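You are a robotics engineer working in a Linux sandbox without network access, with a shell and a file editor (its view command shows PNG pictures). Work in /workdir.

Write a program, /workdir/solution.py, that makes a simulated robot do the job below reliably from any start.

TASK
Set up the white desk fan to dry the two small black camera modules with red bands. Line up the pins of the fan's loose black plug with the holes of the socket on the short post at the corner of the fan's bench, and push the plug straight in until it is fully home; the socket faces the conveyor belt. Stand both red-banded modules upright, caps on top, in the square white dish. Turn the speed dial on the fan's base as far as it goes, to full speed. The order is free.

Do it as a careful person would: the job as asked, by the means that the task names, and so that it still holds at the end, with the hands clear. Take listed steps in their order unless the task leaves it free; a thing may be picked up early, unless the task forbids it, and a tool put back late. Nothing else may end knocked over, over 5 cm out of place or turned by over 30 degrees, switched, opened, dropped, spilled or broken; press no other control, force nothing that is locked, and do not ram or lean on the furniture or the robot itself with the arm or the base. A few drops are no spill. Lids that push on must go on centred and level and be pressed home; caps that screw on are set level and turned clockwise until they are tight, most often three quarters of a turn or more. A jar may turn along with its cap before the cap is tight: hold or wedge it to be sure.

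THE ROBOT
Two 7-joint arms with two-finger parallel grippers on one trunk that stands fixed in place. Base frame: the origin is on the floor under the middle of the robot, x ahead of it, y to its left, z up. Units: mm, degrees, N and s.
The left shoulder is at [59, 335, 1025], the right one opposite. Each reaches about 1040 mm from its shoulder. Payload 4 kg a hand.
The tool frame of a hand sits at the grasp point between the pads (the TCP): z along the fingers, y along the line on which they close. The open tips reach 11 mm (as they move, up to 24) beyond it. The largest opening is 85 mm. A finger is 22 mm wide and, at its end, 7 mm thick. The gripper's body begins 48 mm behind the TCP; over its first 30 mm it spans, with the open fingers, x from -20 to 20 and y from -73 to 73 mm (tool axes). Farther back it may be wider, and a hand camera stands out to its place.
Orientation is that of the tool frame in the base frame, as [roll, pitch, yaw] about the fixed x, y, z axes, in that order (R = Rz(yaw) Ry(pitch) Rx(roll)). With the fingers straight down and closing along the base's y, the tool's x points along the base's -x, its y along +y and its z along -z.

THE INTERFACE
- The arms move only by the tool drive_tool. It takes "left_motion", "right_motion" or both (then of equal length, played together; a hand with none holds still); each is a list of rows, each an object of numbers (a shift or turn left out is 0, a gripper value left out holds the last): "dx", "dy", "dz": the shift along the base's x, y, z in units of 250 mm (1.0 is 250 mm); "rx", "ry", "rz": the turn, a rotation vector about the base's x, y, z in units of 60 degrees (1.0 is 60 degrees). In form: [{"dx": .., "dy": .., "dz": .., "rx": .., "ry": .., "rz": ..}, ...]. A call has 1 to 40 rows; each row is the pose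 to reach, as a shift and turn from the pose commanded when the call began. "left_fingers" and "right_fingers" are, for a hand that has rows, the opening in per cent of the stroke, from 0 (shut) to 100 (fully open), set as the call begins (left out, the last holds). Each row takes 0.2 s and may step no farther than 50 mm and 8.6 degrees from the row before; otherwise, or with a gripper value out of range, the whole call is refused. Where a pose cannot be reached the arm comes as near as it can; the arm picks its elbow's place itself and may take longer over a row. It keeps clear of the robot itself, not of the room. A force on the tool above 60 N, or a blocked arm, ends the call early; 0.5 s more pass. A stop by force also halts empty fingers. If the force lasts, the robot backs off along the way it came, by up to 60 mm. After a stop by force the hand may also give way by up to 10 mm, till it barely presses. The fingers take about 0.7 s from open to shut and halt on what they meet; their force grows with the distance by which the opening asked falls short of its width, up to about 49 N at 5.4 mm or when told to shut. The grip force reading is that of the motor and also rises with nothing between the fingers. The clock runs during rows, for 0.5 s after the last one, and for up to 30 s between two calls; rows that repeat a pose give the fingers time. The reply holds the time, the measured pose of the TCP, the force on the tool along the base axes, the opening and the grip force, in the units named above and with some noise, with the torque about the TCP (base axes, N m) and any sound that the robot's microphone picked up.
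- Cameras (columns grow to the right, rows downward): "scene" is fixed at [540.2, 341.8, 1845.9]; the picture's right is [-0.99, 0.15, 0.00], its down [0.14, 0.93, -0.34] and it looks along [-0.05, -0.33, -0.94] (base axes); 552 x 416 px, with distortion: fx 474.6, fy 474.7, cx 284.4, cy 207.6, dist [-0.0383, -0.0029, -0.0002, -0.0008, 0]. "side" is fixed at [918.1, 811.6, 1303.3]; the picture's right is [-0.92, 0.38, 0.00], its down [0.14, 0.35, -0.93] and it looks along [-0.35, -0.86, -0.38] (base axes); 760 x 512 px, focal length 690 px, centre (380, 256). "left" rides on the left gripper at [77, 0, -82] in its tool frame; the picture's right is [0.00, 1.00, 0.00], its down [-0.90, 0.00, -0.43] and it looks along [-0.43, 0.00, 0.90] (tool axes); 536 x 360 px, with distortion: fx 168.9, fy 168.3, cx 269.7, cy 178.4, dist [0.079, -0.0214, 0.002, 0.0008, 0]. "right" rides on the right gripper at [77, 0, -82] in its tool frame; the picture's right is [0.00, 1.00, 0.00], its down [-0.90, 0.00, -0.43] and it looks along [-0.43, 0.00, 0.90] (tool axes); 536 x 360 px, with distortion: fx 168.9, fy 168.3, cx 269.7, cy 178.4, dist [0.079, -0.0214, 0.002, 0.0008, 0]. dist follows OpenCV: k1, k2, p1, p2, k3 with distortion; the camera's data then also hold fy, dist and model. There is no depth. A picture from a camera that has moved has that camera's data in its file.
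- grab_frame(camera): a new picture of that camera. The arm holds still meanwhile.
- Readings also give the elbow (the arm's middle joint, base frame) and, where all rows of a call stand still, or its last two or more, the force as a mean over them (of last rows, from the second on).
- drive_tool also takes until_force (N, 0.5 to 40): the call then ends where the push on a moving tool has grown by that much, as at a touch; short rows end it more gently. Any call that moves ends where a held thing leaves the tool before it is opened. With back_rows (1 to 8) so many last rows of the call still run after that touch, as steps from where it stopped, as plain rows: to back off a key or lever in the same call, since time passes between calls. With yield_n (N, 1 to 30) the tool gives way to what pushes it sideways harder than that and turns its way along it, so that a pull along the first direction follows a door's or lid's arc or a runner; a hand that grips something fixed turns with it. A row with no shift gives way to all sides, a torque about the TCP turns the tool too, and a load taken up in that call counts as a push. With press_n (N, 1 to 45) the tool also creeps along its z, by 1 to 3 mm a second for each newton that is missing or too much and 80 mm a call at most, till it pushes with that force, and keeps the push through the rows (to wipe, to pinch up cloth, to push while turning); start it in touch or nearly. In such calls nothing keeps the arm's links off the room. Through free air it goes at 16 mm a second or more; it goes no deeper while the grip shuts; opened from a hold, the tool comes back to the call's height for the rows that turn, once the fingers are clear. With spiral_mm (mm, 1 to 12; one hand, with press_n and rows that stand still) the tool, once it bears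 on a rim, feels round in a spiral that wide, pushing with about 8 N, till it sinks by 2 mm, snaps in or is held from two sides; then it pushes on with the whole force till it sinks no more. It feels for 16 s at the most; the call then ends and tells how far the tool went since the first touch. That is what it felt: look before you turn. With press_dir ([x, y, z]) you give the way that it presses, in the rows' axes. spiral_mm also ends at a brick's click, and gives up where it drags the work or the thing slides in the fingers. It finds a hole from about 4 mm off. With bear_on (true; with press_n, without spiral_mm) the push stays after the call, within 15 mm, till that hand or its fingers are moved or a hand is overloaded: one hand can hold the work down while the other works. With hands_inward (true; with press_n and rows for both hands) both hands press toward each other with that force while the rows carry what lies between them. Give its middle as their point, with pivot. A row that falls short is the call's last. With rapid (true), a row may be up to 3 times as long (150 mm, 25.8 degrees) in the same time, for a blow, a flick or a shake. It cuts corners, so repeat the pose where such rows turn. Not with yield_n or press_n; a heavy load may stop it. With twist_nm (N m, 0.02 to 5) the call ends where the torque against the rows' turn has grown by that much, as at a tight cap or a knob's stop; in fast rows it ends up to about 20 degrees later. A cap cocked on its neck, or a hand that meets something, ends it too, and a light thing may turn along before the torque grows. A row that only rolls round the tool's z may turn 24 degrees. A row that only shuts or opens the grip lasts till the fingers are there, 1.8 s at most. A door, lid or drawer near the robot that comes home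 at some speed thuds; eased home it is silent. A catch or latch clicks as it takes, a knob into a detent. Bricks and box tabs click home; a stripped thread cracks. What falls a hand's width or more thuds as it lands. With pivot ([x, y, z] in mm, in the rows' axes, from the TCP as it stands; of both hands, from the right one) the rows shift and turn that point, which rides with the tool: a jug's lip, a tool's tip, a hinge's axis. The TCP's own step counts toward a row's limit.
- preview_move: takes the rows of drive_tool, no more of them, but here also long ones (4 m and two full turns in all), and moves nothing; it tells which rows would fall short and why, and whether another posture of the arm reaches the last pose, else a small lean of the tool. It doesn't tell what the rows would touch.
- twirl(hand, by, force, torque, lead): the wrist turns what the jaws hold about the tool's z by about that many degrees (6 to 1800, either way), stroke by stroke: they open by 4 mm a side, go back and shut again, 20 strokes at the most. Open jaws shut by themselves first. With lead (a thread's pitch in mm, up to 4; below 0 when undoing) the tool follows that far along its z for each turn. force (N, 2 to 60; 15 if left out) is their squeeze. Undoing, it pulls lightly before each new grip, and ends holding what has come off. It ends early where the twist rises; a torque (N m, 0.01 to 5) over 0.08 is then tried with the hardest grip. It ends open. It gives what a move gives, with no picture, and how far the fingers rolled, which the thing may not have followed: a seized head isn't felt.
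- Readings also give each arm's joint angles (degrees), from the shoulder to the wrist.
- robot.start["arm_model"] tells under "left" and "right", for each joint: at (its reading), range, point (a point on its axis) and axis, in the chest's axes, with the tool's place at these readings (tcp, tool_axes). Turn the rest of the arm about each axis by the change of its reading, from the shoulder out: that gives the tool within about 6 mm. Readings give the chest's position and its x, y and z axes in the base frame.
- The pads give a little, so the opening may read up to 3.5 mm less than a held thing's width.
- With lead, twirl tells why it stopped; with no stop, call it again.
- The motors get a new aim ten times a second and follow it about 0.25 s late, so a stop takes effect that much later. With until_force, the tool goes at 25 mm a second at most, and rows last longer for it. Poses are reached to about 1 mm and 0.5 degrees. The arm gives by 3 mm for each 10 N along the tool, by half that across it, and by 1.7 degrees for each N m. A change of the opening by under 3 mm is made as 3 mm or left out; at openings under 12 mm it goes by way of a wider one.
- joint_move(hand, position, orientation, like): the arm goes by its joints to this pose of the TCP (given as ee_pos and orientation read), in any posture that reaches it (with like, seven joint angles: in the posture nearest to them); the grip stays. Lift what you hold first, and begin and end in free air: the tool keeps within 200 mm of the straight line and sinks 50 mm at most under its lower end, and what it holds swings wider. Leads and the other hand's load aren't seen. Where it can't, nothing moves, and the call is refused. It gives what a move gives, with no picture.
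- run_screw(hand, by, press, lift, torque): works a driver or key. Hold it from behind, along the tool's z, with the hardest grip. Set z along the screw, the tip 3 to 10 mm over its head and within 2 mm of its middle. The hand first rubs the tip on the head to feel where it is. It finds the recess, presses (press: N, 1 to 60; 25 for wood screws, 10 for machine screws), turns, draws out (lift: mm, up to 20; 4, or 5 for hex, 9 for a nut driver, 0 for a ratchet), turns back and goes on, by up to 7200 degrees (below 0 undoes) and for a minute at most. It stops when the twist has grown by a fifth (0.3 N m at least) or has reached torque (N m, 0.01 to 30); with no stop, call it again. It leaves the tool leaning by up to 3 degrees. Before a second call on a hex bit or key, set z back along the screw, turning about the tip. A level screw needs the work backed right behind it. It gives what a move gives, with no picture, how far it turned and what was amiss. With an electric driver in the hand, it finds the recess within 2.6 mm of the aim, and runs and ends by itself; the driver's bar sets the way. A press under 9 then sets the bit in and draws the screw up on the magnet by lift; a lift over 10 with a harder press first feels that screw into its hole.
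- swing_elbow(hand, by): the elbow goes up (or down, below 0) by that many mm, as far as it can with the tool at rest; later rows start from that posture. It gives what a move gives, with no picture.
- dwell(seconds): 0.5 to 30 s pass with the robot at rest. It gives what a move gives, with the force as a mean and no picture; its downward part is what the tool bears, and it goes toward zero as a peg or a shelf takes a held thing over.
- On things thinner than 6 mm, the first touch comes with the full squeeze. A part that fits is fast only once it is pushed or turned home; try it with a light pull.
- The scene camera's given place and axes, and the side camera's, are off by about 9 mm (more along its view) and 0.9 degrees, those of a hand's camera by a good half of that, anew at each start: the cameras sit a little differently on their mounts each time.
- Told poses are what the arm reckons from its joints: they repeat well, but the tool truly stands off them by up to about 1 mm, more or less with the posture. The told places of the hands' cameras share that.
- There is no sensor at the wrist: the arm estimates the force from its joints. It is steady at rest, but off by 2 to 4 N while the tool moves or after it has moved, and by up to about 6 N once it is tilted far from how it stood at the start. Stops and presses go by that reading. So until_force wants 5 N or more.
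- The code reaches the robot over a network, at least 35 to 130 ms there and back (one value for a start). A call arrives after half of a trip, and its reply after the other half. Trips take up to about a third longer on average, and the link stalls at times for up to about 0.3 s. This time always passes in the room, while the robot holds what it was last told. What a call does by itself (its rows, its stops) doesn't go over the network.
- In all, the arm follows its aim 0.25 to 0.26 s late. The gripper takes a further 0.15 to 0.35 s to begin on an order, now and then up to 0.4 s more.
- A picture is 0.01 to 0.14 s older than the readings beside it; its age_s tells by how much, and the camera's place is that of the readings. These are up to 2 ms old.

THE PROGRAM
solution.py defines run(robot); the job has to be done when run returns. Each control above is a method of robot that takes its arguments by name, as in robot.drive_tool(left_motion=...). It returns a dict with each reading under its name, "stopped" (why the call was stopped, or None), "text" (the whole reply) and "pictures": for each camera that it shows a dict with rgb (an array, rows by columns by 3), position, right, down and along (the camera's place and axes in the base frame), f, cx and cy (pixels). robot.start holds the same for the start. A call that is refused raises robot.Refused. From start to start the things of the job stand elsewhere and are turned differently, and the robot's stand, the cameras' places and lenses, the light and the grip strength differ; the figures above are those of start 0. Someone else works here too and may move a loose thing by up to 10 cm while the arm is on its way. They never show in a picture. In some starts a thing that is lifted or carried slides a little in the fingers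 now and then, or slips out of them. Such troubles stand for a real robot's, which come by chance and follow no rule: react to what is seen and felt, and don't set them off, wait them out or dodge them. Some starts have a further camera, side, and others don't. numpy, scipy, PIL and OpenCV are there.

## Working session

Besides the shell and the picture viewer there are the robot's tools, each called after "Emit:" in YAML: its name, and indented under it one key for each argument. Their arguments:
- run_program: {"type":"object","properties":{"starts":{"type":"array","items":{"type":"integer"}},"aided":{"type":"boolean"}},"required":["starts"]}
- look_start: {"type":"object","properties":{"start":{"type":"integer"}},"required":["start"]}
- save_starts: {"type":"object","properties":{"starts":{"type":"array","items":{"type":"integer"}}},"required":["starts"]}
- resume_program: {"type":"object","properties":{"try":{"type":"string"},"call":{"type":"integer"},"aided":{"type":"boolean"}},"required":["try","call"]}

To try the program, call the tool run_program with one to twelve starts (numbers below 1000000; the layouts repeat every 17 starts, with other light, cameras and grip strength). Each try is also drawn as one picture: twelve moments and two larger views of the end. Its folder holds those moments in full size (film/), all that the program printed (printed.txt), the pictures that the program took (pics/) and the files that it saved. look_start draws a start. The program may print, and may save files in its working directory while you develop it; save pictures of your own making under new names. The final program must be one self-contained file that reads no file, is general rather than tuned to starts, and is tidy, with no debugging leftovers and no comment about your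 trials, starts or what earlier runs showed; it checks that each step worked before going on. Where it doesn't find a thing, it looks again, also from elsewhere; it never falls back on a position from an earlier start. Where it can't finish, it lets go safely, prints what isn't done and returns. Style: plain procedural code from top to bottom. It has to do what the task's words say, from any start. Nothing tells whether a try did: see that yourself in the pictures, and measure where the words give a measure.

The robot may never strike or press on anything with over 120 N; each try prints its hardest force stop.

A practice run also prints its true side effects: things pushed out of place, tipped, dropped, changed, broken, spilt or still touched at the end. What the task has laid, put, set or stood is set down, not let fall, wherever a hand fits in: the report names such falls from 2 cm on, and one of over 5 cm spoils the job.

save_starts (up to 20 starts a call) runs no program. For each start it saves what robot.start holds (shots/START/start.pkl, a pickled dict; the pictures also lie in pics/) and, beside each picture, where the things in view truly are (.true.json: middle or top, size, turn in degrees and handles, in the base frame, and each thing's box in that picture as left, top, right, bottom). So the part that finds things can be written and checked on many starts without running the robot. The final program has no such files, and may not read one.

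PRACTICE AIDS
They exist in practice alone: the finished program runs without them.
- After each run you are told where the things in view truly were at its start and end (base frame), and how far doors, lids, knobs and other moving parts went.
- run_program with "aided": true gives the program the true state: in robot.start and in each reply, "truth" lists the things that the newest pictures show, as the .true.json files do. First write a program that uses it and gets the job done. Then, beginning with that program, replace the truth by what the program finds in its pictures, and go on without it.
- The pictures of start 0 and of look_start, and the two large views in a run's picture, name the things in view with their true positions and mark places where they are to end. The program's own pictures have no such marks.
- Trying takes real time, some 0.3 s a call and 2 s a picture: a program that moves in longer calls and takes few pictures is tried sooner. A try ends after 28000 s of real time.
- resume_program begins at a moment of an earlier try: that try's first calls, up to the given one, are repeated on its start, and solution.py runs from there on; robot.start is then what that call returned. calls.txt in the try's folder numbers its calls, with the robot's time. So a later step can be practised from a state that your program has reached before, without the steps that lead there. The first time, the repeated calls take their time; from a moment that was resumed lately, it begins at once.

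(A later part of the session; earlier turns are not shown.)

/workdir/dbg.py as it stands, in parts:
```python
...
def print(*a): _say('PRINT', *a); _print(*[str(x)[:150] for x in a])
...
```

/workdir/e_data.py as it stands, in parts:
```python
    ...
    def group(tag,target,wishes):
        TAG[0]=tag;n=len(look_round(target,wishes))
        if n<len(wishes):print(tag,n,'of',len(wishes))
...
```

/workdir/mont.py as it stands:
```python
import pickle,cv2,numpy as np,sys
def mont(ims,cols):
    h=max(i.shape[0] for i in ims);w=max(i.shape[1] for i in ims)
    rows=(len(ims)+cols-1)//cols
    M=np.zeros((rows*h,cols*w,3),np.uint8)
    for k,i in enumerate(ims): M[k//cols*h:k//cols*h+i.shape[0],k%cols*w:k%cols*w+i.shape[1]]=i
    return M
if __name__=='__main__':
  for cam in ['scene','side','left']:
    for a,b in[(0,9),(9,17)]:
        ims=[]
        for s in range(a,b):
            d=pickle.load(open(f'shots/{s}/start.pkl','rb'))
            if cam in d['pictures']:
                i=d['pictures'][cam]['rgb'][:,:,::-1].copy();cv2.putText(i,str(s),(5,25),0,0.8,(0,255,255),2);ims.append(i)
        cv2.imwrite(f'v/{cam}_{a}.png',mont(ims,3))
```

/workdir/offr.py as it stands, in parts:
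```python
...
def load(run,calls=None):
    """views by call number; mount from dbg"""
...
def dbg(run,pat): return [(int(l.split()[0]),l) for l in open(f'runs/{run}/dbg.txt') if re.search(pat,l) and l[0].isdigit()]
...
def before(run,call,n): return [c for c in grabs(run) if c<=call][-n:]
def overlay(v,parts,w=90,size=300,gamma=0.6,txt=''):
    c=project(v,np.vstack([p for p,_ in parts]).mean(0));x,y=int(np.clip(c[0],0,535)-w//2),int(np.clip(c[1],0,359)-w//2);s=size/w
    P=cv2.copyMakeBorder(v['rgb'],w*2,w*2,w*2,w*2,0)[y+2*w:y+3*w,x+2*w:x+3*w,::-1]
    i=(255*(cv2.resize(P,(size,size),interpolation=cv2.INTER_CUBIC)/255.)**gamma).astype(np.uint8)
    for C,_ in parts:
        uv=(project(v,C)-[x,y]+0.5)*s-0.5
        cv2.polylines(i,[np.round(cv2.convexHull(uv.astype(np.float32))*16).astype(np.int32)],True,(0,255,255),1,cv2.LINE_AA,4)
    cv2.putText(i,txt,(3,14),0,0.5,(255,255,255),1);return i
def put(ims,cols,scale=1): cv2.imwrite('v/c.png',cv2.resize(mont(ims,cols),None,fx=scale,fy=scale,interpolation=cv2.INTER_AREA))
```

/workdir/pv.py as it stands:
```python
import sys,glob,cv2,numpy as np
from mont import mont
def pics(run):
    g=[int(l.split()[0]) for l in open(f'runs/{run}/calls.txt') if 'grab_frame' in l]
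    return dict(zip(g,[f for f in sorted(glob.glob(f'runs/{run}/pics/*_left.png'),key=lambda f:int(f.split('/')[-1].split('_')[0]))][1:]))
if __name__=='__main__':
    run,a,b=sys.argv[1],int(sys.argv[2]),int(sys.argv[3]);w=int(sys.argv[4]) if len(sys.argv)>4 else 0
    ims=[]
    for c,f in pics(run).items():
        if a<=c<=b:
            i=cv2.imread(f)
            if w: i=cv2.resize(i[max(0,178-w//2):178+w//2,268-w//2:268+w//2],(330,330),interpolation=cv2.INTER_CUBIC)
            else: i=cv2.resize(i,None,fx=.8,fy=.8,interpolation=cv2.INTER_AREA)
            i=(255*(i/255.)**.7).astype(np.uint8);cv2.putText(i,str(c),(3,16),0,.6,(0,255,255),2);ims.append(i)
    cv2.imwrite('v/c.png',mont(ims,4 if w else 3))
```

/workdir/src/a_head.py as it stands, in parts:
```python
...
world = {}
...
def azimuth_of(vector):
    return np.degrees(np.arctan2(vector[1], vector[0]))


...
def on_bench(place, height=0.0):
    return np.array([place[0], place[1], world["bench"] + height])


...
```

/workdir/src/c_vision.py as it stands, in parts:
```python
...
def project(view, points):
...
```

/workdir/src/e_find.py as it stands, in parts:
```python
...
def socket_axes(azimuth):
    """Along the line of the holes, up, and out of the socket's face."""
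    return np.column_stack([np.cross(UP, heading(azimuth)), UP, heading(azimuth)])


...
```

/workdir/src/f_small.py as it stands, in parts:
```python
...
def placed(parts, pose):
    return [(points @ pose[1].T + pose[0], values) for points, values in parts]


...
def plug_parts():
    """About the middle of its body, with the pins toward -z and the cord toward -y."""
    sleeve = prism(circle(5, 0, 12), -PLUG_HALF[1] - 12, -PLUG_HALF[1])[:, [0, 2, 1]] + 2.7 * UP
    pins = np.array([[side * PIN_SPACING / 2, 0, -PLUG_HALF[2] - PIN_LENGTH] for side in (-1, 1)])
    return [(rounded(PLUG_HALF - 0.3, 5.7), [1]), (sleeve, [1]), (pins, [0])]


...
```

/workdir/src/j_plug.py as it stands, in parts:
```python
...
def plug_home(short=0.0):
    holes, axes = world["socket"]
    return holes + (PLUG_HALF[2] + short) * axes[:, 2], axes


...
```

Emit:
run_program:
  starts: [3,4,7,12,13,5,6,8,9,10]

```text
start 3: the program ran to its end; ended at 1416 s after 665 calls; force stops 0; side effects: none; picture: runs/015_start3/film.png
truly, at the start (base frame, mm): desk fan plug middle [494.0, 99.0, 779.0], turned -100.0 degrees; socket middle [352.0, -1.0, 845.0], turned 135.0 degrees; red-banded reject module middle [636.0, 141.0, 770.0], turned 135.0 degrees; weighing dish top [830.0, 6.0, 763.0], turned 118.0 degrees; red-banded reject module middle [544.0, 191.0, 770.0], turned 135.0 degrees; desk fan speed dial middle [669.0, -133.0, 807.0], turned to 0.0 degrees (shut 0.0, open 120.0); desk fan vanes middle [643.0, -143.0, 1025.0], turned to -0.0 degrees (shut 0.0, open 180.0); desk fan middle [604.0, -157.0, 959.0], turned 110.0 degrees; round cap middle [544.0, 191.0, 777.0], turned 135.0 degrees; desk fan cord middle [482.0, 28.0, 773.0]; round cap middle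 [636.0, 141.0, 777.0], turned 135.0 degrees
truly, at the end (base frame, mm): desk fan plug middle [362.0, 8.0, 845.0], turned 135.0 degrees; socket middle [352.0, -1.0, 845.0], turned 135.0 degrees; red-banded reject module middle [819.0, 13.0, 774.0], turned 154.0 degrees; weighing dish top [830.0, 6.0, 763.0], turned 118.0 degrees; red-banded reject module middle [850.0, -2.0, 774.0], turned 157.0 degrees; desk fan speed dial middle [669.0, -133.0, 807.0], turned to 120.0 degrees (shut 0.0, open 120.0); desk fan cord middle [466.0, 3.0, 781.0]; desk fan middle [603.0, -157.0, 959.0], turned 110.0 degrees; desk fan vanes middle [642.0, -143.0, 1025.0], turned to 179383.1 degrees (shut 0.0, open 180.0); round cap middle [819.0, 13.0, 781.0], turned 156.0 degrees; weighing dish middle [830.0, 6.0, 780.0], turned 118.0 degrees; round cap middle [850.0, -1.0, 781.0], turned 158.0 degrees
truly, parts that move: desk fan speed dial turns from 0 (shut) to 120 (open) degrees: 0 at the start, 0 to 120 on the way, 120 at the end; desk fan vanes turns from 0 (shut) to 180 (open) degrees: -0 at the start, -0 to 179383 on the way, 179383 at the end; belt speed dial turns from 0 (shut) to 180 (open) degrees: 0 at the start, 0 to 0 on the way, 0 at the end; belt main switch turns from 0 (shut) to 90 (open) degrees: 0 at the start, 0 to 0 on the way, 0 at the end; belt stop button slides from 0 (shut) to 4 (open) mm: -0 at the start, -0 to -0 on the way, -0 at the end; tester hood turns from 0 (shut) to 105 (open) degrees: -0 at the start, -0 to -0 on the way, -0 at the end; emergency stop knob slides from 0 (shut) to 7 (open) mm: 0 at the start, 0 to 0 on the way, 0 at the end
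stand_modules: a module is not where it was put
stand_modules: fewer than two modules stand in the dish
stand_modules: fewer than two modules stand in the dish
stand_modules: fewer than two modules stand in the dish
stand_modules: fewer than two modules stand in the dish
stand_modules: fewer than two modules stand in the dish
stand_modules: fewer than two modules stand in the dish
plug_in: the pins did not go into the holes
Not done: the two modules standing in the dish

start 4: the program ran to its end; ended at 475 s after 210 calls; force stops 0; side effects: none; picture: runs/015_start4/film.png
truly, at the start (base frame, mm): desk fan plug middle [724.0, 90.0, 778.0], turned -159.0 degrees; socket middle [352.0, -1.0, 845.0], turned 135.0 degrees; red-banded reject module middle [636.0, 141.0, 770.0], turned 135.0 degrees; weighing dish top [882.0, -59.0, 763.0], turned -152.0 degrees; red-banded reject module middle [544.0, 191.0, 770.0], turned 135.0 degrees; desk fan speed dial middle [669.0, -133.0, 807.0], turned to 0.0 degrees (shut 0.0, open 120.0); desk fan vanes middle [643.0, -143.0, 1025.0], turned to -0.0 degrees (shut 0.0, open 180.0); round cap middle [544.0, 191.0, 777.0], turned 135.0 degrees; desk fan middle [604.0, -157.0, 959.0], turned 110.0 degrees; round cap middle [636.0, 141.0, 777.0], turned 135.0 degrees
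truly, at the end (base frame, mm): desk fan plug middle [362.0, 8.0, 845.0], turned 135.0 degrees; socket middle [352.0, -1.0, 845.0], turned 135.0 degrees; red-banded reject module middle [871.0, -53.0, 774.0], turned 138.0 degrees; weighing dish top [882.0, -59.0, 763.0], turned -152.0 degrees; red-banded reject module middle [903.0, -71.0, 774.0], turned 154.0 degrees; desk fan speed dial middle [669.0, -133.0, 807.0], turned to 120.0 degrees (shut 0.0, open 120.0); desk fan middle [603.0, -157.0, 959.0], turned 110.0 degrees; desk fan cord middle [459.0, 2.0, 774.0]; desk fan vanes middle [642.0, -143.0, 1025.0], turned to 155572.5 degrees (shut 0.0, open 180.0); round cap middle [871.0, -53.0, 781.0], turned 138.0 degrees; weighing dish middle [882.0, -59.0, 780.0], turned -152.0 degrees; round cap middle [903.0, -71.0, 781.0], turned 154.0 degrees
truly, parts that move: desk fan speed dial turns from 0 (shut) to 120 (open) degrees: 0 at the start, 0 to 120 on the way, 120 at the end; desk fan vanes turns from 0 (shut) to 180 (open) degrees: -0 at the start, -0 to 155572 on the way, 155572 at the end; belt speed dial turns from 0 (shut) to 180 (open) degrees: 0 at the start, 0 to 0 on the way, 0 at the end; emergency stop knob slides from 0 (shut) to 7 (open) mm: 0 at the start, 0 to 0 on the way, 0 at the end; belt main switch turns from 0 (shut) to 90 (open) degrees: 0 at the start, 0 to 0 on the way, 0 at the end
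All done.

start 7: the program ran to its end; ended at 392 s after 179 calls; force stops 0; side effects: none; picture: runs/015_start7/film.png
truly, at the start (base frame, mm): desk fan plug middle [709.0, 100.0, 780.0], turned 68.0 degrees; socket middle [387.0, 34.0, 845.0], turned 135.0 degrees; red-banded reject module middle [672.0, 177.0, 770.0], turned 135.0 degrees; weighing dish top [990.0, -17.0, 763.0], turned 115.0 degrees; red-banded reject module middle [580.0, 226.0, 770.0], turned 135.0 degrees; desk fan speed dial middle [705.0, -98.0, 807.0], turned to 0.0 degrees (shut 0.0, open 120.0); desk fan vanes middle [678.0, -108.0, 1025.0], turned to -0.0 degrees (shut 0.0, open 180.0); desk fan middle [639.0, -122.0, 959.0], turned 110.0 degrees
truly, at the end (base frame, mm): desk fan plug middle [397.0, 43.0, 845.0], turned 135.0 degrees; socket middle [387.0, 34.0, 845.0], turned 135.0 degrees; red-banded reject module middle [967.0, -28.0, 774.0], turned 152.0 degrees; weighing dish top [990.0, -17.0, 763.0], turned 115.0 degrees; red-banded reject module middle [999.0, -3.0, 774.0], turned 162.0 degrees; desk fan speed dial middle [705.0, -98.0, 807.0], turned to 120.0 degrees (shut 0.0, open 120.0); desk fan middle [639.0, -122.0, 959.0], turned 110.0 degrees; desk fan cord middle [502.0, 36.0, 770.0]; desk fan vanes middle [678.0, -108.0, 1025.0], turned to 152926.7 degrees (shut 0.0, open 180.0); round cap middle [967.0, -28.0, 781.0], turned 152.0 degrees; weighing dish middle [990.0, -17.0, 780.0], turned 115.0 degrees; round cap middle [999.0, -3.0, 781.0], turned 162.0 degrees
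truly, parts that move: desk fan speed dial turns from 0 (shut) to 120 (open) degrees: 0 at the start, 0 to 120 on the way, 120 at the end; desk fan vanes turns from 0 (shut) to 180 (open) degrees: -0 at the start, -0 to 152927 on the way, 152927 at the end; belt speed dial turns from 0 (shut) to 180 (open) degrees: 0 at the start, 0 to 0 on the way, 0 at the end; emergency stop knob slides from 0 (shut) to 7 (open) mm: 0 at the start, 0 to 0 on the way, 0 at the end
All done.

start 12: the program ran to its end; ended at 1093 s after 499 calls; force stops 0; side effects: fan cord is still touched; picture: runs/015_start12/film.png
truly, at the start (base frame, mm): desk fan plug middle [429.0, -18.0, 781.0], turned 166.0 degrees; socket middle [352.0, -1.0, 845.0], turned 135.0 degrees; red-banded reject module middle [636.0, 141.0, 770.0], turned 135.0 degrees; weighing dish top [878.0, -26.0, 763.0], turned 143.0 degrees; red-banded reject module middle [544.0, 191.0, 770.0], turned 135.0 degrees; desk fan speed dial middle [669.0, -133.0, 807.0], turned to 0.0 degrees (shut 0.0, open 120.0); desk fan vanes middle [643.0, -143.0, 1025.0], turned to -0.0 degrees (shut 0.0, open 180.0); desk fan middle [604.0, -157.0, 959.0], turned 110.0 degrees; round cap middle [544.0, 191.0, 777.0], turned 135.0 degrees; desk fan cord middle [498.0, 22.0, 771.0]; round cap middle [636.0, 141.0, 777.0], turned 135.0 degrees
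truly, at the end (base frame, mm): desk fan plug middle [503.0, 148.0, 779.0], turned 110.0 degrees; socket middle [352.0, -1.0, 845.0], turned 135.0 degrees; red-banded reject module middle [902.0, -40.0, 774.0], turned 155.0 degrees; weighing dish top [878.0, -26.0, 763.0], turned 143.0 degrees; red-banded reject module middle [868.0, -14.0, 774.0], turned 135.0 degrees; desk fan speed dial middle [670.0, -133.0, 807.0], turned to 120.0 degrees (shut 0.0, open 120.0); desk fan cord middle [559.0, 51.0, 792.0]; desk fan middle [604.0, -157.0, 959.0], turned 110.0 degrees; desk fan vanes middle [643.0, -143.0, 1025.0], turned to -0.0 degrees (shut 0.0, open 180.0); round cap middle [868.0, -14.0, 781.0], turned 135.0 degrees; weighing dish middle [878.0, -26.0, 780.0], turned 143.0 degrees; round cap middle [902.0, -40.0, 781.0], turned 155.0 degrees
truly, parts that move: desk fan speed dial turns from 0 (shut) to 120 (open) degrees: 0 at the start, 0 to 120 on the way, 120 at the end; desk fan vanes turns from 0 (shut) to 180 (open) degrees: -0 at the start, -0 to -0 on the way, -0 at the end; belt speed dial turns from 0 (shut) to 180 (open) degrees: 0 at the start, 0 to 0 on the way, 0 at the end; belt main switch turns from 0 (shut) to 90 (open) degrees: 0 at the start, 0 to 0 on the way, 0 at the end; emergency stop knob slides from 0 (shut) to 7 (open) mm: 0 at the start, 0 to 0 on the way, 0 at the end
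plug_in: the plug cannot be brought to the socket
plug_in: the pins did not go into the holes
plug_in: the fingers did not close on the plug as planned
plug_in: the fingers did not close on the plug as planned
plug_in: the fingers did not close on the plug as planned
plug_in: the fingers did not close on the plug as planned
Not done: the plug fully home in the socket

start 13: the program ran to its end; ended at 473 s after 214 calls; force stops 0; side effects: none; picture: runs/015_start13/film.png
truly, at the start (base frame, mm): desk fan plug middle [487.0, 166.0, 781.0], turned 70.0 degrees; socket middle [387.0, 34.0, 845.0], turned 135.0 degrees; red-banded reject module middle [672.0, 177.0, 770.0], turned 135.0 degrees; weighing dish top [999.0, -39.0, 763.0], turned 121.0 degrees; red-banded reject module middle [580.0, 226.0, 770.0], turned 135.0 degrees; desk fan speed dial middle [705.0, -98.0, 807.0], turned to 0.0 degrees (shut 0.0, open 120.0); desk fan vanes middle [678.0, -108.0, 1025.0], turned to -0.0 degrees (shut 0.0, open 180.0); desk fan middle [639.0, -122.0, 959.0], turned 110.0 degrees; round cap middle [580.0, 226.0, 777.0], turned 135.0 degrees; desk fan cord middle [547.0, 73.0, 788.0]
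truly, at the end (base frame, mm): desk fan plug middle [397.0, 44.0, 845.0], turned 135.0 degrees; socket middle [387.0, 34.0, 845.0], turned 135.0 degrees; red-banded reject module middle [1007.0, -16.0, 774.0], turned -180.0 degrees; weighing dish top [999.0, -39.0, 763.0], turned 121.0 degrees; red-banded reject module middle [960.0, -27.0, 774.0], turned 149.0 degrees; desk fan speed dial middle [705.0, -97.0, 807.0], turned to 120.0 degrees (shut 0.0, open 120.0); desk fan middle [639.0, -122.0, 959.0], turned 110.0 degrees; desk fan cord middle [490.0, 25.0, 782.0]; desk fan vanes middle [678.0, -107.0, 1025.0], turned to 159082.1 degrees (shut 0.0, open 180.0); round cap middle [960.0, -27.0, 781.0], turned 149.0 degrees; weighing dish middle [999.0, -39.0, 780.0], turned 121.0 degrees; round cap middle [1007.0, -16.0, 781.0], turned -180.0 degrees
truly, parts that move: desk fan speed dial turns from 0 (shut) to 120 (open) degrees: 0 at the start, 0 to 120 on the way, 120 at the end; desk fan vanes turns from 0 (shut) to 180 (open) degrees: -0 at the start, -0 to 159082 on the way, 159082 at the end; belt speed dial turns from 0 (shut) to 180 (open) degrees: 0 at the start, 0 to 0 on the way, 0 at the end; belt main switch turns from 0 (shut) to 90 (open) degrees: 0 at the start, 0 to 0 on the way, 0 at the end; tester hood turns from 0 (shut) to 105 (open) degrees: -0 at the start, -0 to -0 on the way, -0 at the end; emergency stop knob slides from 0 (shut) to 7 (open) mm: 0 at the start, 0 to 0 on the way, 0 at the end
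plug_in: the plug slipped out of the fingers
All done.

start 5: the program ran to its end; ended at 470 s after 226 calls; force stops 0; side effects: none; picture: runs/015_start5/film.png
truly, at the start (base frame, mm): desk fan plug middle [561.0, 105.0, 781.0], turned 113.0 degrees; socket middle [423.0, -1.0, 845.0], turned 135.0 degrees; red-banded reject module middle [707.0, 141.0, 770.0], turned 135.0 degrees; weighing dish top [856.0, 97.0, 763.0], turned -97.0 degrees; red-banded reject module middle [615.0, 191.0, 770.0], turned 135.0 degrees; desk fan speed dial middle [740.0, -133.0, 807.0], turned to 0.0 degrees (shut 0.0, open 120.0); desk fan vanes middle [713.0, -143.0, 1025.0], turned to -0.0 degrees (shut 0.0, open 180.0); round cap middle [615.0, 191.0, 777.0], turned 135.0 degrees
truly, at the end (base frame, mm): desk fan plug middle [432.0, 8.0, 845.0], turned 135.0 degrees; socket middle [423.0, -1.0, 845.0], turned 135.0 degrees; red-banded reject module middle [837.0, 100.0, 774.0], turned 155.0 degrees; weighing dish top [856.0, 97.0, 763.0], turned -97.0 degrees; red-banded reject module middle [877.0, 90.0, 774.0], turned 156.0 degrees; desk fan speed dial middle [740.0, -133.0, 807.0], turned to 120.0 degrees (shut 0.0, open 120.0); desk fan middle [674.0, -157.0, 959.0], turned 110.0 degrees; desk fan cord middle [532.0, -1.0, 770.0]; round cap middle [837.0, 100.0, 781.0], turned 155.0 degrees; desk fan vanes middle [713.0, -143.0, 1025.0], turned to 164853.4 degrees (shut 0.0, open 180.0); weighing dish middle [856.0, 97.0, 780.0], turned -97.0 degrees; round cap middle [877.0, 90.0, 781.0], turned 156.0 degrees
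truly, parts that move: desk fan speed dial turns from 0 (shut) to 120 (open) degrees: 0 at the start, 0 to 120 on the way, 120 at the end; desk fan vanes turns from 0 (shut) to 180 (open) degrees: -0 at the start, -0 to 164853 on the way, 164853 at the end
plug_in: the plug slipped out of the fingers
All done.

start 6: the program ran to its end; ended at 380 s after 175 calls; force stops 0; side effects: none; picture: runs/015_start6/film.png
truly, at the start (base frame, mm): desk fan plug middle [482.0, 138.0, 781.0], turned 82.0 degrees; socket middle [352.0, -1.0, 845.0], turned 135.0 degrees; red-banded reject module middle [636.0, 141.0, 770.0], turned 135.0 degrees; weighing dish top [907.0, -106.0, 763.0], turned -119.0 degrees; red-banded reject module middle [544.0, 191.0, 770.0], turned 135.0 degrees; desk fan speed dial middle [669.0, -133.0, 807.0], turned to 0.0 degrees (shut 0.0, open 120.0); desk fan vanes middle [643.0, -143.0, 1025.0], turned to -0.0 degrees (shut 0.0, open 180.0); desk fan middle [604.0, -157.0, 959.0], turned 110.0 degrees; round cap middle [544.0, 191.0, 777.0], turned 135.0 degrees; desk fan cord middle [540.0, 37.0, 769.0]; round cap middle [636.0, 141.0, 777.0], turned 135.0 degrees
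truly, at the end (base frame, mm): desk fan plug middle [362.0, 8.0, 845.0], turned 135.0 degrees; socket middle [352.0, -1.0, 845.0], turned 135.0 degrees; red-banded reject module middle [908.0, -129.0, 774.0], turned 136.0 degrees; weighing dish top [907.0, -106.0, 763.0], turned -119.0 degrees; red-banded reject module middle [886.0, -94.0, 774.0], turned 136.0 degrees; desk fan speed dial middle [669.0, -133.0, 807.0], turned to 120.0 degrees (shut 0.0, open 120.0); desk fan middle [603.0, -157.0, 959.0], turned 110.0 degrees; desk fan cord middle [457.0, -8.0, 770.0]; desk fan vanes middle [642.0, -142.0, 1025.0], turned to 159467.5 degrees (shut 0.0, open 180.0); round cap middle [886.0, -94.0, 781.0], turned 136.0 degrees; weighing dish middle [907.0, -106.0, 780.0], turned -119.0 degrees; round cap middle [908.0, -129.0, 781.0], turned 136.0 degrees
truly, parts that move: desk fan speed dial turns from 0 (shut) to 120 (open) degrees: 0 at the start, 0 to 120 on the way, 120 at the end; desk fan vanes turns from 0 (shut) to 180 (open) degrees: -0 at the start, -0 to 159468 on the way, 159468 at the end; belt speed dial turns from 0 (shut) to 180 (open) degrees: 0 at the start, 0 to 0 on the way, 0 at the end; belt main switch turns from 0 (shut) to 90 (open) degrees: 0 at the start, 0 to 0 on the way, 0 at the end; belt stop button slides from 0 (shut) to 4 (open) mm: -0 at the start, -0 to -0 on the way, -0 at the end
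All done.

start 8: the program ran to its end; ended at 411 s after 185 calls; force stops 0; side effects: none; picture: runs/015_start8/film.png
truly, at the start (base frame, mm): desk fan plug middle [507.0, 152.0, 781.0], turned 69.0 degrees; socket middle [352.0, -1.0, 845.0], turned 135.0 degrees; red-banded reject module middle [636.0, 141.0, 770.0], turned 135.0 degrees; weighing dish top [826.0, 55.0, 763.0], turned 63.0 degrees; red-banded reject module middle [544.0, 191.0, 770.0], turned 135.0 degrees; desk fan speed dial middle [669.0, -133.0, 807.0], turned to 0.0 degrees (shut 0.0, open 120.0); desk fan vanes middle [643.0, -143.0, 1025.0], turned to -0.0 degrees (shut 0.0, open 180.0); desk fan middle [604.0, -157.0, 959.0], turned 110.0 degrees; round cap middle [544.0, 191.0, 777.0], turned 135.0 degrees; desk fan cord middle [551.0, 45.0, 769.0]; round cap middle [636.0, 141.0, 777.0], turned 135.0 degrees
truly, at the end (base frame, mm): desk fan plug middle [364.0, 11.0, 845.0], turned 137.0 degrees; socket middle [352.0, -1.0, 845.0], turned 135.0 degrees; red-banded reject module middle [809.0, 64.0, 774.0], turned 155.0 degrees; weighing dish top [826.0, 55.0, 763.0], turned 63.0 degrees; red-banded reject module middle [847.0, 50.0, 774.0], turned 70.0 degrees; desk fan speed dial middle [669.0, -133.0, 807.0], turned to 119.9 degrees (shut 0.0, open 120.0); desk fan middle [603.0, -157.0, 959.0], turned 110.0 degrees; desk fan cord middle [454.0, -6.0, 770.0]; round cap middle [809.0, 64.0, 781.0], turned 155.0 degrees; desk fan vanes middle [642.0, -143.0, 1025.0], turned to 0.0 degrees (shut 0.0, open 180.0); weighing dish middle [826.0, 55.0, 780.0], turned 63.0 degrees; round cap middle [847.0, 50.0, 781.0], turned 70.0 degrees
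truly, parts that move: desk fan speed dial turns from 0 (shut) to 120 (open) degrees: 0 at the start, 0 to 120 on the way, 119.9 at the end; desk fan vanes turns from 0 (shut) to 180 (open) degrees: -0 at the start, -0 to -0 on the way, 0 at the end; belt speed dial turns from 0 (shut) to 180 (open) degrees: 0 at the start, 0 to 0 on the way, 0 at the end; belt main switch turns from 0 (shut) to 90 (open) degrees: 0 at the start, 0 to 0 on the way, 0 at the end
All done.

start 9: the program ran to its end; ended at 388 s after 183 calls; force stops 0; side effects: none; picture: runs/015_start9/film.png
truly, at the start (base frame, mm): desk fan plug middle [537.0, 172.0, 780.0], turned -107.0 degrees; socket middle [352.0, 69.0, 845.0], turned 135.0 degrees; red-banded reject module middle [636.0, 212.0, 770.0], turned 135.0 degrees; weighing dish top [809.0, 74.0, 763.0], turned 54.0 degrees; red-banded reject module middle [544.0, 262.0, 770.0], turned 135.0 degrees; desk fan speed dial middle [669.0, -63.0, 807.0], turned to 0.0 degrees (shut 0.0, open 120.0); desk fan vanes middle [643.0, -72.0, 1025.0], turned to -0.0 degrees (shut 0.0, open 180.0); desk fan middle [604.0, -87.0, 959.0], turned 110.0 degrees; desk fan cord middle [497.0, 105.0, 774.0]; round cap middle [544.0, 262.0, 777.0], turned 135.0 degrees
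truly, at the end (base frame, mm): desk fan plug middle [362.0, 79.0, 845.0], turned 135.0 degrees; socket middle [352.0, 69.0, 845.0], turned 135.0 degrees; red-banded reject module middle [794.0, 87.0, 774.0], turned 135.0 degrees; weighing dish top [809.0, 74.0, 763.0], turned 55.0 degrees; red-banded reject module middle [825.0, 61.0, 774.0], turned 135.0 degrees; desk fan speed dial middle [669.0, -62.0, 807.0], turned to 120.0 degrees (shut 0.0, open 120.0); desk fan middle [603.0, -86.0, 959.0], turned 110.0 degrees; desk fan cord middle [463.0, 65.0, 790.0]; round cap middle [794.0, 87.0, 781.0], turned 135.0 degrees; desk fan vanes middle [642.0, -72.0, 1025.0], turned to 152963.6 degrees (shut 0.0, open 180.0); weighing dish middle [809.0, 74.0, 780.0], turned 55.0 degrees; round cap middle [825.0, 61.0, 781.0], turned 135.0 degrees
truly, parts that move: desk fan speed dial turns from 0 (shut) to 120 (open) degrees: 0 at the start, 0 to 120 on the way, 120 at the end; desk fan vanes turns from 0 (shut) to 180 (open) degrees: -0 at the start, -0 to 152964 on the way, 152964 at the end; belt speed dial turns from 0 (shut) to 180 (open) degrees: 0 at the start, 0 to 0 on the way, 0 at the end; belt main switch turns from 0 (shut) to 90 (open) degrees: 0 at the start, 0 to 0 on the way, 0 at the end; emergency stop knob slides from 0 (shut) to 7 (open) mm: 0 at the start, 0 to 0 on the way, 0 at the end; belt stop button slides from 0 (shut) to 4 (open) mm: -0 at the start, -0 to -0 on the way, -0 at the end; belt start button slides from 0 (shut) to 4 (open) mm: -0 at the start, -0 to -0 on the way, -0 at the end
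All done.

start 10: the program ran to its end; ended at 398 s after 185 calls; force stops 0; side effects: none; picture: runs/015_start10/film.png
truly, at the start (base frame, mm): desk fan plug middle [667.0, 71.0, 781.0], turned 24.0 degrees; socket middle [352.0, -1.0, 845.0], turned 135.0 degrees; red-banded reject module middle [636.0, 141.0, 770.0], turned 135.0 degrees; weighing dish top [907.0, -66.0, 763.0], turned -155.0 degrees; red-banded reject module middle [544.0, 191.0, 770.0], turned 135.0 degrees; desk fan speed dial middle [669.0, -133.0, 807.0], turned to 0.0 degrees (shut 0.0, open 120.0); desk fan vanes middle [643.0, -143.0, 1025.0], turned to -0.0 degrees (shut 0.0, open 180.0); desk fan middle [604.0, -157.0, 959.0], turned 110.0 degrees; desk fan cord middle [602.0, -8.0, 767.0]; round cap middle [544.0, 191.0, 777.0], turned 135.0 degrees
truly, at the end (base frame, mm): desk fan plug middle [362.0, 8.0, 845.0], turned 135.0 degrees; socket middle [352.0, -1.0, 845.0], turned 135.0 degrees; red-banded reject module middle [898.0, -63.0, 774.0], turned 152.0 degrees; weighing dish top [907.0, -66.0, 763.0], turned -155.0 degrees; red-banded reject module middle [933.0, -75.0, 774.0], turned 174.0 degrees; desk fan speed dial middle [669.0, -133.0, 807.0], turned to 120.0 degrees (shut 0.0, open 120.0); desk fan middle [603.0, -157.0, 959.0], turned 110.0 degrees; desk fan cord middle [454.0, -37.0, 780.0]; desk fan vanes middle [642.0, -143.0, 1025.0], turned to 131468.8 degrees (shut 0.0, open 180.0); round cap middle [898.0, -63.0, 781.0], turned 152.0 degrees; weighing dish middle [907.0, -66.0, 780.0], turned -155.0 degrees; round cap middle [933.0, -75.0, 781.0], turned 174.0 degrees
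truly, parts that move: desk fan speed dial turns from 0 (shut) to 120 (open) degrees: 0 at the start, 0 to 120 on the way, 120 at the end; desk fan vanes turns from 0 (shut) to 180 (open) degrees: -0 at the start, -0 to 131469 on the way, 131469 at the end; belt speed dial turns from 0 (shut) to 180 (open) degrees: 0 at the start, 0 to 0 on the way, 0 at the end; belt main switch turns from 0 (shut) to 90 (open) degrees: 0 at the start, 0 to 0 on the way, 0 at the end; belt stop button slides from 0 (shut) to 4 (open) mm: -0 at the start, -0 to -0 on the way, -0 at the end; emergency stop knob slides from 0 (shut) to 7 (open) mm: 0 at the start, 0 to 0 on the way, 0 at the end
All done.
```

```bash
cd /workdir; echo == 8; grep -A14 "plan_plugging True" runs/015_start8/dbg.txt | cut -c1-330; echo == 3;  grep -B3 -A8 -m1 "PRINT stand" runs/015_start3/dbg.txt | cut -c1-200; grep -B8 -A12 "pins did not" runs/015_start3/dbg.txt | cut -c1-300;  echo == 12; grep -A52 "stand_modules None" runs/015_start12/dbg.txt | grep -v "yaw_to\|fit_dish" | cut -c1-190; grep -h "plug_depth\|push_in" runs/015*/dbg.txt
```

```text
== 8
116 t=246 plan_plugging True 
121 t=260 still_there True [0.04]
123 t=266 pick_up False 
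129 t=276 drive_tool   ['the left tool went since the first touch: [-5.2, -2.9, 1.0]'] [385.7  34.1 851.5] [6.1 5.9 2.2] 36.0
130 t=297 push_in True [1.4  0.19 3.45]
142 t=326 plug_depth -0.14692039653650496 [0.24]
142 t=326 plug_in None 
147 t=334 fit_fan [ 608.7 -156.3] [0.07]
147 t=334 fit_knob [ 669.1 -132.1   25.2] [0.04]
147 t=334 locate_dial -3.3473922469611708 
150 t=339 fit_knob [ 669.3 -132.4   22.6] [0.05]
162 t=362 drive_tool   ['heard: click'] [ 672.8 -116.1  816.9] [1.5 0.3 2. ] 42.1
174 t=388 drive_tool   ['heard: click'] [ 672.5 -116.2  817.1] [0.2 1.1 0.7] 42.5
185 t=411 fit_fan [ 609.1 -156.5] [0.07]
185 t=411 fit_knob [ 668.4 -130.7   81.8] [0.08]
== 3
97 t=211 module_places [[845.   3.], [815.  18.], [1046. -132.], [ 944. -258.], [1067. -141.]] 
97 t=211 fit_module None (([802.88, 821.68, 963.05]), (0.31782812), (0.43966925))
97 t=211 fit_module None (([ 812.81,  896.39, 1092.79]), (0.33188233), (0.9250774))
97 t=211 PRINT stand_modules: a module is not where it was put
107 t=230 fit_dish [829.3   7.   27.3] [0.02]
112 t=239 fit_dish [830.4   6.7  27.7] [0.01]
112 t=239 module_places [[845.   3.], [815.  18.], [1046. -132.], [ 944. -258.], [1067. -141.]] 
112 t=239 fit_module None (([779.87, 797.63, 938.64]), (0.33467552), (0.4293809))
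112 t=239 fit_module None (([ 803.91,  882.61, 1065.69]), (0.35905784), (0.9191331))
112 t=239 module_places [[623. 342.], [815.  18.], [848.   3.], [1040. -117.], [ 671. -369.]] 
112 t=239 fit_module None (([1303.97, 1253.75, 1072.  ]), (0.72511333), (1.5374546))
112 t=239 fit_module None (([928.57, 897.62, 922.08]), (0.9894436), (2.8202631))
514 t=1082 fit_plug <[489.8 100.7 788.1] yaw -102 z [-0.45, 0.05, 0.89]> (([0.03]), [(0.3172833489477398)], (0.0))
520 t=1097 fit_plug <[489.7 100.6 788.1] yaw -102 z [-0.46, 0.06, 0.89]> (([0.03]), [(0.6946572293356894)], (0.0))
520 t=1097 yaw_to_socket 236.6862453707281 
520 t=1097 plan_plugging True 
525 t=1112 still_there True [0.04]
527 t=1119 pick_up False 
536 t=1135 drive_tool STOP stopped in row 3 (left hand): it sank and bears again, or is held from two sides; the ['the left tool went since the first touch: [-2.9, -4.5, 5.7]'] [394.8  41.7 855.6] [ 5.   2.6 -2.8] 36.0
536 t=1148 push_in False [-0.12  5.22 19.42]
536 t=1148 PRINT plug_in: the pins did not go into the holes
546 t=1166 drive_tool STOP stopped in row 5 (left hand): the force on the tool changed by as much as was asked;   [487.  100.2 814.3] [ 1.2 -1.7 -1.3] 36.5
547 t=1168 drive_tool STOP stopped in row 4 (left hand): the force on the tool changed by as much as was asked;   [486.7 100.3 814.3] [ 1.6 -0.8 -0.5] 36.5
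547 t=1169 lower_to 8.408218699955 
558 t=1192 plug_depth None [0.86]
560 t=1194 calibrate 1 
562 t=1197 calibrate 2 
564 t=1201 calibrate 3 
566 t=1204 calibrate 4 
568 t=1207 calibrate 5 
571 t=1211 calibrate 6 
580 t=1226 fit_dish [832.3   6.   27.5] [0.02]
580 t=1226 plug_places [[491. 123.]] 
== 12
92 t=196 stand_modules None 
101 t=213 plug_places [[431. -21.]] 
107 t=228 fit_plug <[430.2 -15.1 791.4] yaw -195 z [0.07, 0.19, 0.98]> (([0.04]), [(0.24017324066255696)], (0.26756945))
115 t=245 fit_plug <[430.  -15.1 791.3] yaw -194 z [0.11, 0.22, 0.97]> (([0.04]), [(0.19560616815942922)], (0.16531219))
115 t=245 plan_plugging False 
115 t=245 plan_relay True 
120 t=260 still_there True [0.03]
122 t=266 pick_up False 
126 t=271 drive_tool STOP stopped in row 8 (left hand): the force on the tool changed by as much as was asked;   [500.8 111.7 807.1] [ 0.  -1.   1.3] 35.9
126 t=273 lower_to 0.4401450833738636 
129 t=280 relay [497.  105.  791.1] 
135 t=293 fit_plug <[489.9  74.3 784. ] yaw -211 z [-0.35, -0.57, 0.74]> (([0.05]), [(0.4739032464732418)], (0.021055847))
142 t=307 fit_plug <[489.8  74.2 783.9] yaw -212 z [-0.37, -0.56, 0.74]> (([0.07]), [(0.22219395891443128)], (0.012793052))
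142 t=307 plan_plugging False 
142 t=307 plan_relay True 
147 t=318 still_there True [0.05]
149 t=325 pick_up False 
153 t=329 drive_tool STOP stopped in row 8 (left hand): the force on the tool changed by as much as was asked;   [495.5 102.6 798.8] [ 0.9 -0.3  1.3] 35.9
153 t=331 lower_to 1.1158512646385361 
156 t=337 relay [497.  105.  783.6] 
163 t=355 fit_plug <[500.4 105.1 782.1] yaw -231 z [0.57, 0.43, -0.7]> (([0.05]), [(1.6220172365692633)], (0.0))
174 t=378 fit_plug <[500.5 106.  783.5] yaw -231 z [-0.52, -0.43, 0.74]> (([0.05]), [(-0.15229198278484546)], (0.0005609626))
174 t=378 plan_plugging False 
174 t=378 plan_relay True 
177 t=384 still_there True [0.07]
179 t=390 pick_up False 
183 t=394 drive_tool STOP stopped in row 8 (left hand): the force on the tool changed by as much as was asked;   [495.4 104.3 797.4] [ 0.  -0.2  1.2] 35.9
183 t=396 lower_to -0.2653311926907236 
186 t=402 relay [497.  105.  783.6] 
193 t=420 fit_plug <[497.4 104.8 782.4] yaw -230 z [0.58, 0.43, -0.69]> (([0.05]), [(1.627370049233832)], (0.0002761083))
201 t=443 fit_plug <[497.6 105.4 783.2] yaw -230 z [-0.53, -0.42, 0.74]> (([0.05]), [(-0.31617069872743286)], (0.0015792565))
201 t=443 plan_plugging False 
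201 t=443 plan_relay True 
204 t=449 still_there True [0.05]
206 t=456 pick_up False 
210 t=460 drive_tool STOP stopped in row 8 (left hand): the force on the tool changed by as much as was asked;   [495.  103.7 798.3] [-0.4 -0.2  0.6] 35.9
210 t=462 lower_to 0.7927424779253442 
213 t=468 relay [497.  105.  783.5] 
220 t=485 fit_plug <[497.6 104.7 782.9] yaw -231 z [-0.52, -0.42, 0.75]> (([0.04]), [(-0.7783162060721907)], (0.002785238))
228 t=509 fit_plug <[497.4 104.8 783.5] yaw -231 z [-0.52, -0.42, 0.75]> (([0.05]), [(-0.2928642265301278)], (0.0013217175))
228 t=509 PRINT plug_in: the plug cannot be brought to the socket
134 t=298 push_in True [-0.32  0.1   0.6 ]
146 t=327 plug_depth -0.41607077291043637 [0.16]
298 t=681 push_in False [ 1.15  0.65 11.6 ]
316 t=718 plug_depth None [0.76]
163 t=374 push_in True [-0.58  0.84  1.12]
172 t=390 plug_depth -0.07486715430025659 [0.08]
536 t=1148 push_in False [-0.12  5.22 19.42]
558 t=1192 plug_depth None [0.86]
610 t=1306 push_in True [-0.4   3.04  1.36]
622 t=1335 plug_depth -0.22836803481886175 [0.07]
158 t=373 push_in True [ 0.58  1.7  -0.65]
167 t=388 plug_depth -0.5749718363939919 [0.12]
168 t=364 push_in True [-0.72 -0.63 -0.84]
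177 t=380 plug_depth -0.6354175979407768 [0.17]
124 t=275 push_in True [-0.24 -0.23  0.82]
136 t=303 plug_depth -1.6899202173978005 [0.22]
127 t=291 push_in True [ 0.28  0.43 -0.63]
136 t=306 plug_depth -0.5378141858103309 [0.13]
130 t=297 push_in True [1.4  0.19 3.45]
142 t=326 plug_depth -0.14692039653650496 [0.24]
134 t=295 push_in True [-1.26  0.09 -0.86]
144 t=316 plug_depth -0.5017831816290904 [0.19]
```

```bash
cd /workdir && sed -n '/228 t=509 PRINT/,$p' runs/015_start12/dbg.txt | grep -v "yaw_to\|fit_dish\|calibr" | cut -c1-210 | head -42; python - <<'EOF'
import pickle
for r,cs in (('015_start8',(129,130,131)),):
    st,L=pickle.load(open(f'runs/{r}/log.pkl','rb'))
    for c in cs:
        n,k,o=L[c-1];print(c,{a:b for a,b in k.items() if a!='left_motion'},' | '.join(l for l in o['text'].splitlines() if not l.startswith(('right','chest','left_j','left_el'))))
EOF
python pv.py 015_start12 245 400 240
```

```text
228 t=509 PRINT plug_in: the plug cannot be brought to the socket
239 t=530 plug_places [[500. 105.]] 
246 t=545 fit_plug <[497.4 104.8 783.2] yaw -231 z [-0.52, -0.42, 0.74]> (([0.04]), [(-0.39600057599102456)], (0.010530906))
254 t=568 fit_plug <[497.3 104.8 783.2] yaw -231 z [-0.53, -0.41, 0.74]> (([0.05]), [(-0.40460746078042575)], (0.00421543))
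254 t=568 plan_plugging False 
254 t=568 plan_relay True 
257 t=574 still_there True [0.05]
259 t=581 pick_up False 
263 t=585 drive_tool STOP stopped in row 8 (left hand): the force on the tool changed by as much as was asked;   [495.5 149.  798.2] [ 0.2 -3.3 -0.3] 35.9
263 t=587 lower_to 0.5117004781135392 
266 t=594 relay [497.  150.  783.6] 
275 t=614 fit_plug <[499.6 149.1 783.8] yaw -256 z [-0.61, -0.25, 0.75]> (([0.03]), [(-0.7363230124490201)], (0.0))
282 t=630 fit_plug <[499.4 149.2 784.3] yaw -256 z [-0.61, -0.25, 0.75]> (([0.04]), [(-0.29046067037654666)], (0.0015353549))
282 t=630 plan_plugging True 
290 t=653 still_there True [0.09]
292 t=659 pick_up False 
297 t=668 drive_tool STOP stopped in row 3 (left hand): it sank and bears again, or is held from two sides; the ['the left tool went since the first touch: [-2.2, -1.5, 0.9]'] [388.5  36.3 851.6] [-0.7  1.5 -0.
298 t=681 push_in False [ 1.15  0.65 11.6 ]
298 t=681 PRINT plug_in: the pins did not go into the holes
304 t=693 lower_to -6.363965453504079 
316 t=718 plug_depth None [0.76]
338 t=752 plug_places [[500. 141.]] 
345 t=766 fit_plug <[498.7 144.7 786.7] yaw -264 z [-0.52, -0.39, 0.76]> (([0.03]), [(0.22788412999443608)], (0.0))
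352 t=782 fit_plug <[498.8 144.7 786.6] yaw -264 z [-0.52, -0.39, 0.76]> (([0.04]), [(0.1828848680017927)], (0.0))
352 t=782 plan_plugging False 
352 t=782 plan_relay True 
357 t=794 still_there True [0.04]
359 t=801 PRINT plug_in: the fingers did not close on the plug as planned
370 t=821 plug_places [[500. 141.]] 
377 t=835 fit_plug <[498.4 144.8 787. ] yaw -263 z [-0.51, -0.4, 0.76]> (([0.04]), [(0.38817893346072196)], (0.0))
384 t=851 fit_plug <[498.5 144.8 786.9] yaw -264 z [-0.53, -0.39, 0.76]> (([0.04]), [(0.479176930726112)], (0.0))
384 t=851 plan_plugging False 
384 t=851 plan_relay True 
389 t=864 still_there True [0.05]
391 t=870 PRINT plug_in: the fingers did not close on the plug as planned
403 t=892 plug_places [[500. 141.]] 
410 t=906 fit_plug <[498.5 144.6 787. ] yaw -263 z [-0.52, -0.4, 0.76]> (([0.03]), [(0.5810989334881924)], (0.0))
417 t=922 fit_plug <[498.5 144.7 787.1] yaw -264 z [-0.53, -0.38, 0.76]> (([0.04]), [(0.626922487015463)], (0.0))
417 t=922 plan_plugging False 
417 t=922 plan_relay True 
422 t=934 still_there True [0.04]
424 t=941 PRINT plug_in: the fingers did not close on the plug as planned
129 {'press_n': 42, 'press_dir': [-0.7098858525200131, -0.7043167443643054, -0.0], 'spiral_mm': 7} time: 293.3 | left_ee_pos: [385.7, 34.1, 851.5] | left_orientation: [179.6, -65.3, -132.9] | left_wrist_force: [6.1, 5.9, 2.2] | left_mean force: [5.11, 6.43, -0.1] | left_moment: [0.05, -0.14, -0.01] | left_width: 36.0 | left_gripper_force: 57.5 | left joints allow a turn about the tool's z of: [110.0, -340.0] | the left tool went since the first touch: [-5.2, -2.9, 1.0]
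130 {'press_n': 45, 'press_dir': [-0.7098858525200131, -0.7043167443643054, -0.0]} time: 296.9 | left_ee_pos: [382.8, 30.8, 851.4] | left_orientation: [179.8, -64.9, -132.8] | left_wrist_force: [26.0, 35.7, 6.6] | left_mean force: [22.99, 32.25, 6.14] | left_moment: [-0.12, -0.17, -0.47] | left_width: 36.0 | left_gripper_force: 58.0 | left joints allow a turn about the tool's z of: [120.0, -340.0]
131 {'left_fingers': 57.64705882352941} time: 299.7 | left_ee_pos: [382.9, 30.8, 851.4] | left_orientation: [179.8, -64.9, -132.9] | left_wrist_force: [0.4, 1.7, -0.2] | left_mean force: [0.36, 1.81, -0.2] | left_moment: [-0.05, -0.15, 0.04] | left_width: 49.0 | left_gripper_force: 0.0 | left joints allow a turn about the tool's z of: [110.0, -340.0]
```

View /workdir/runs/015_start12/film.png

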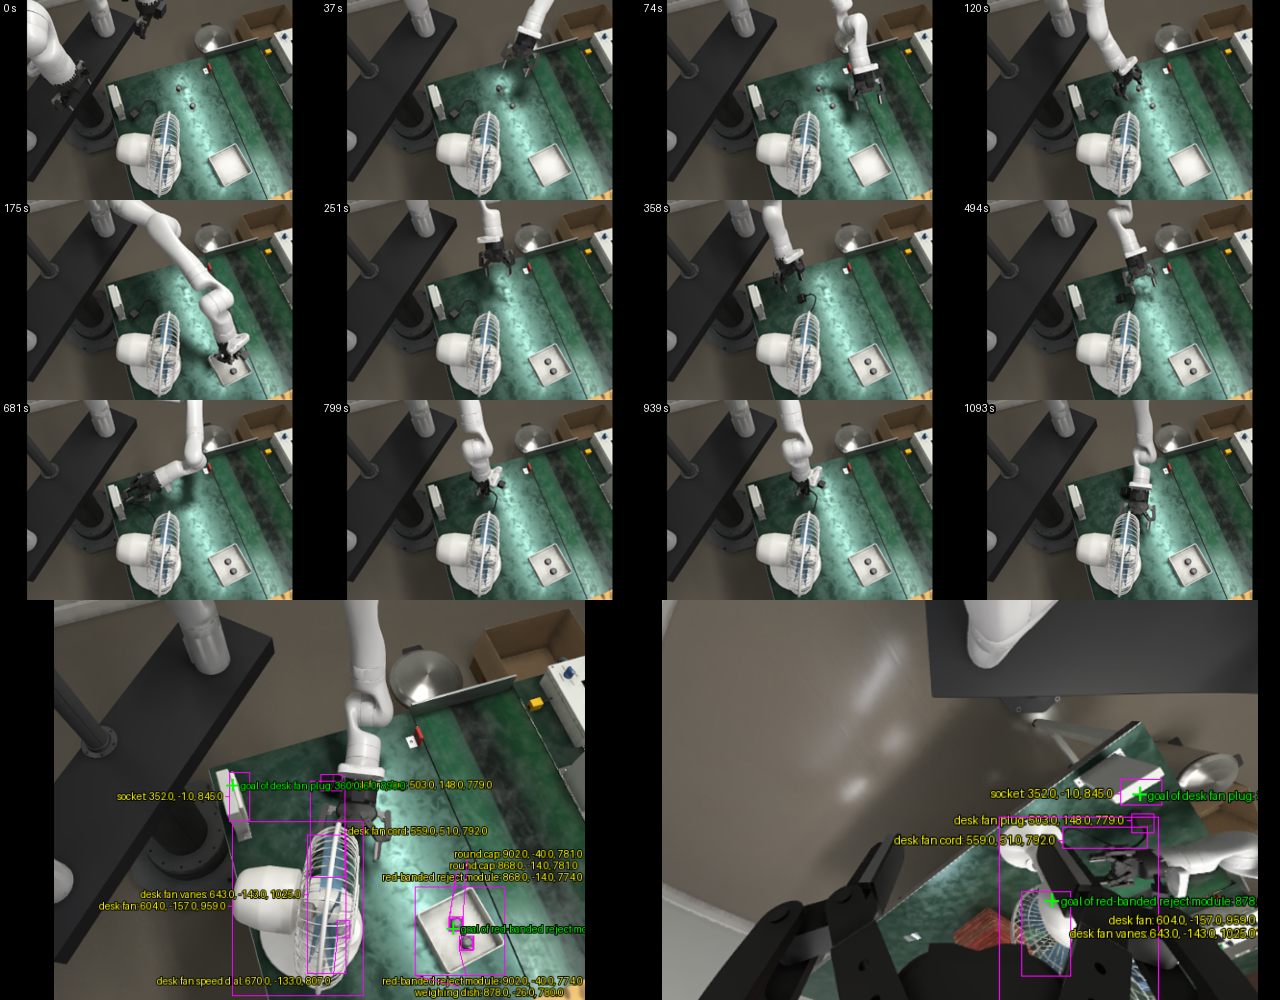

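```bash
cd /workdir && cat >> offr.py <<'EOF'
def sock(run):
    e=open(f'runs/{run}/dbg.txt').read().splitlines()[-1];m=re.search(r"'socket': '<\[(.*?)\] yaw.*?z (\[.*?\])",e)
    world['socket']=(np.array(m.group(1).split(),float),socket_axes(azimuth_of(eval(m.group(2)))))
def nums(l): return np.array(re.search(r'\[([-\d. ]+)\]',l).group(1).split(),float)
def crop(v,layer,p,w=110,size=260):
    c=project(v,p);x,y=int(c[0]-w//2),int(c[1]-w//2);im=v['rgb'][...,::-1] if layer=='rgb' else np.dstack([(np.clip(v[layer],0,1)*255).astype(np.uint8)]*3)
    return cv2.resize(cv2.copyMakeBorder(im,w,w,w,w,0)[y+w:y+2*w,x+w:x+2*w],(size,size),interpolation=cv2.INTER_CUBIC)
EOF
cat > q3.py <<'EOF'
exec(open('offr.py').read())
ims=[]
for run in ['015_start3','015_start7']:
  c=97 if run[-1]=='3' else dbg(run,'stand_modules None')[0][0]
  for v in load(run,before(run,c,2)).values():
    d=nums([l for k,l in dbg(run,r'fit_dish \[') if k<=c][-1]);ims+=[crop(v,l,on_bench(d,15),130) for l in('rgb','grey','dark')]
for run in ['015_start8','015_start6']:
  for v in load(run,before(run,dbg(run,'plug_depth')[-1][0],2)).values():
    sock(run);ims+=[overlay(v,placed(plug_parts()[:2],plug_home()),110,260,1)]+[crop(v,l,plug_home()[0]) for l in('grey','dark')]
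put(ims,6)
EOF
python q3.py
```

```text
(no output)
```

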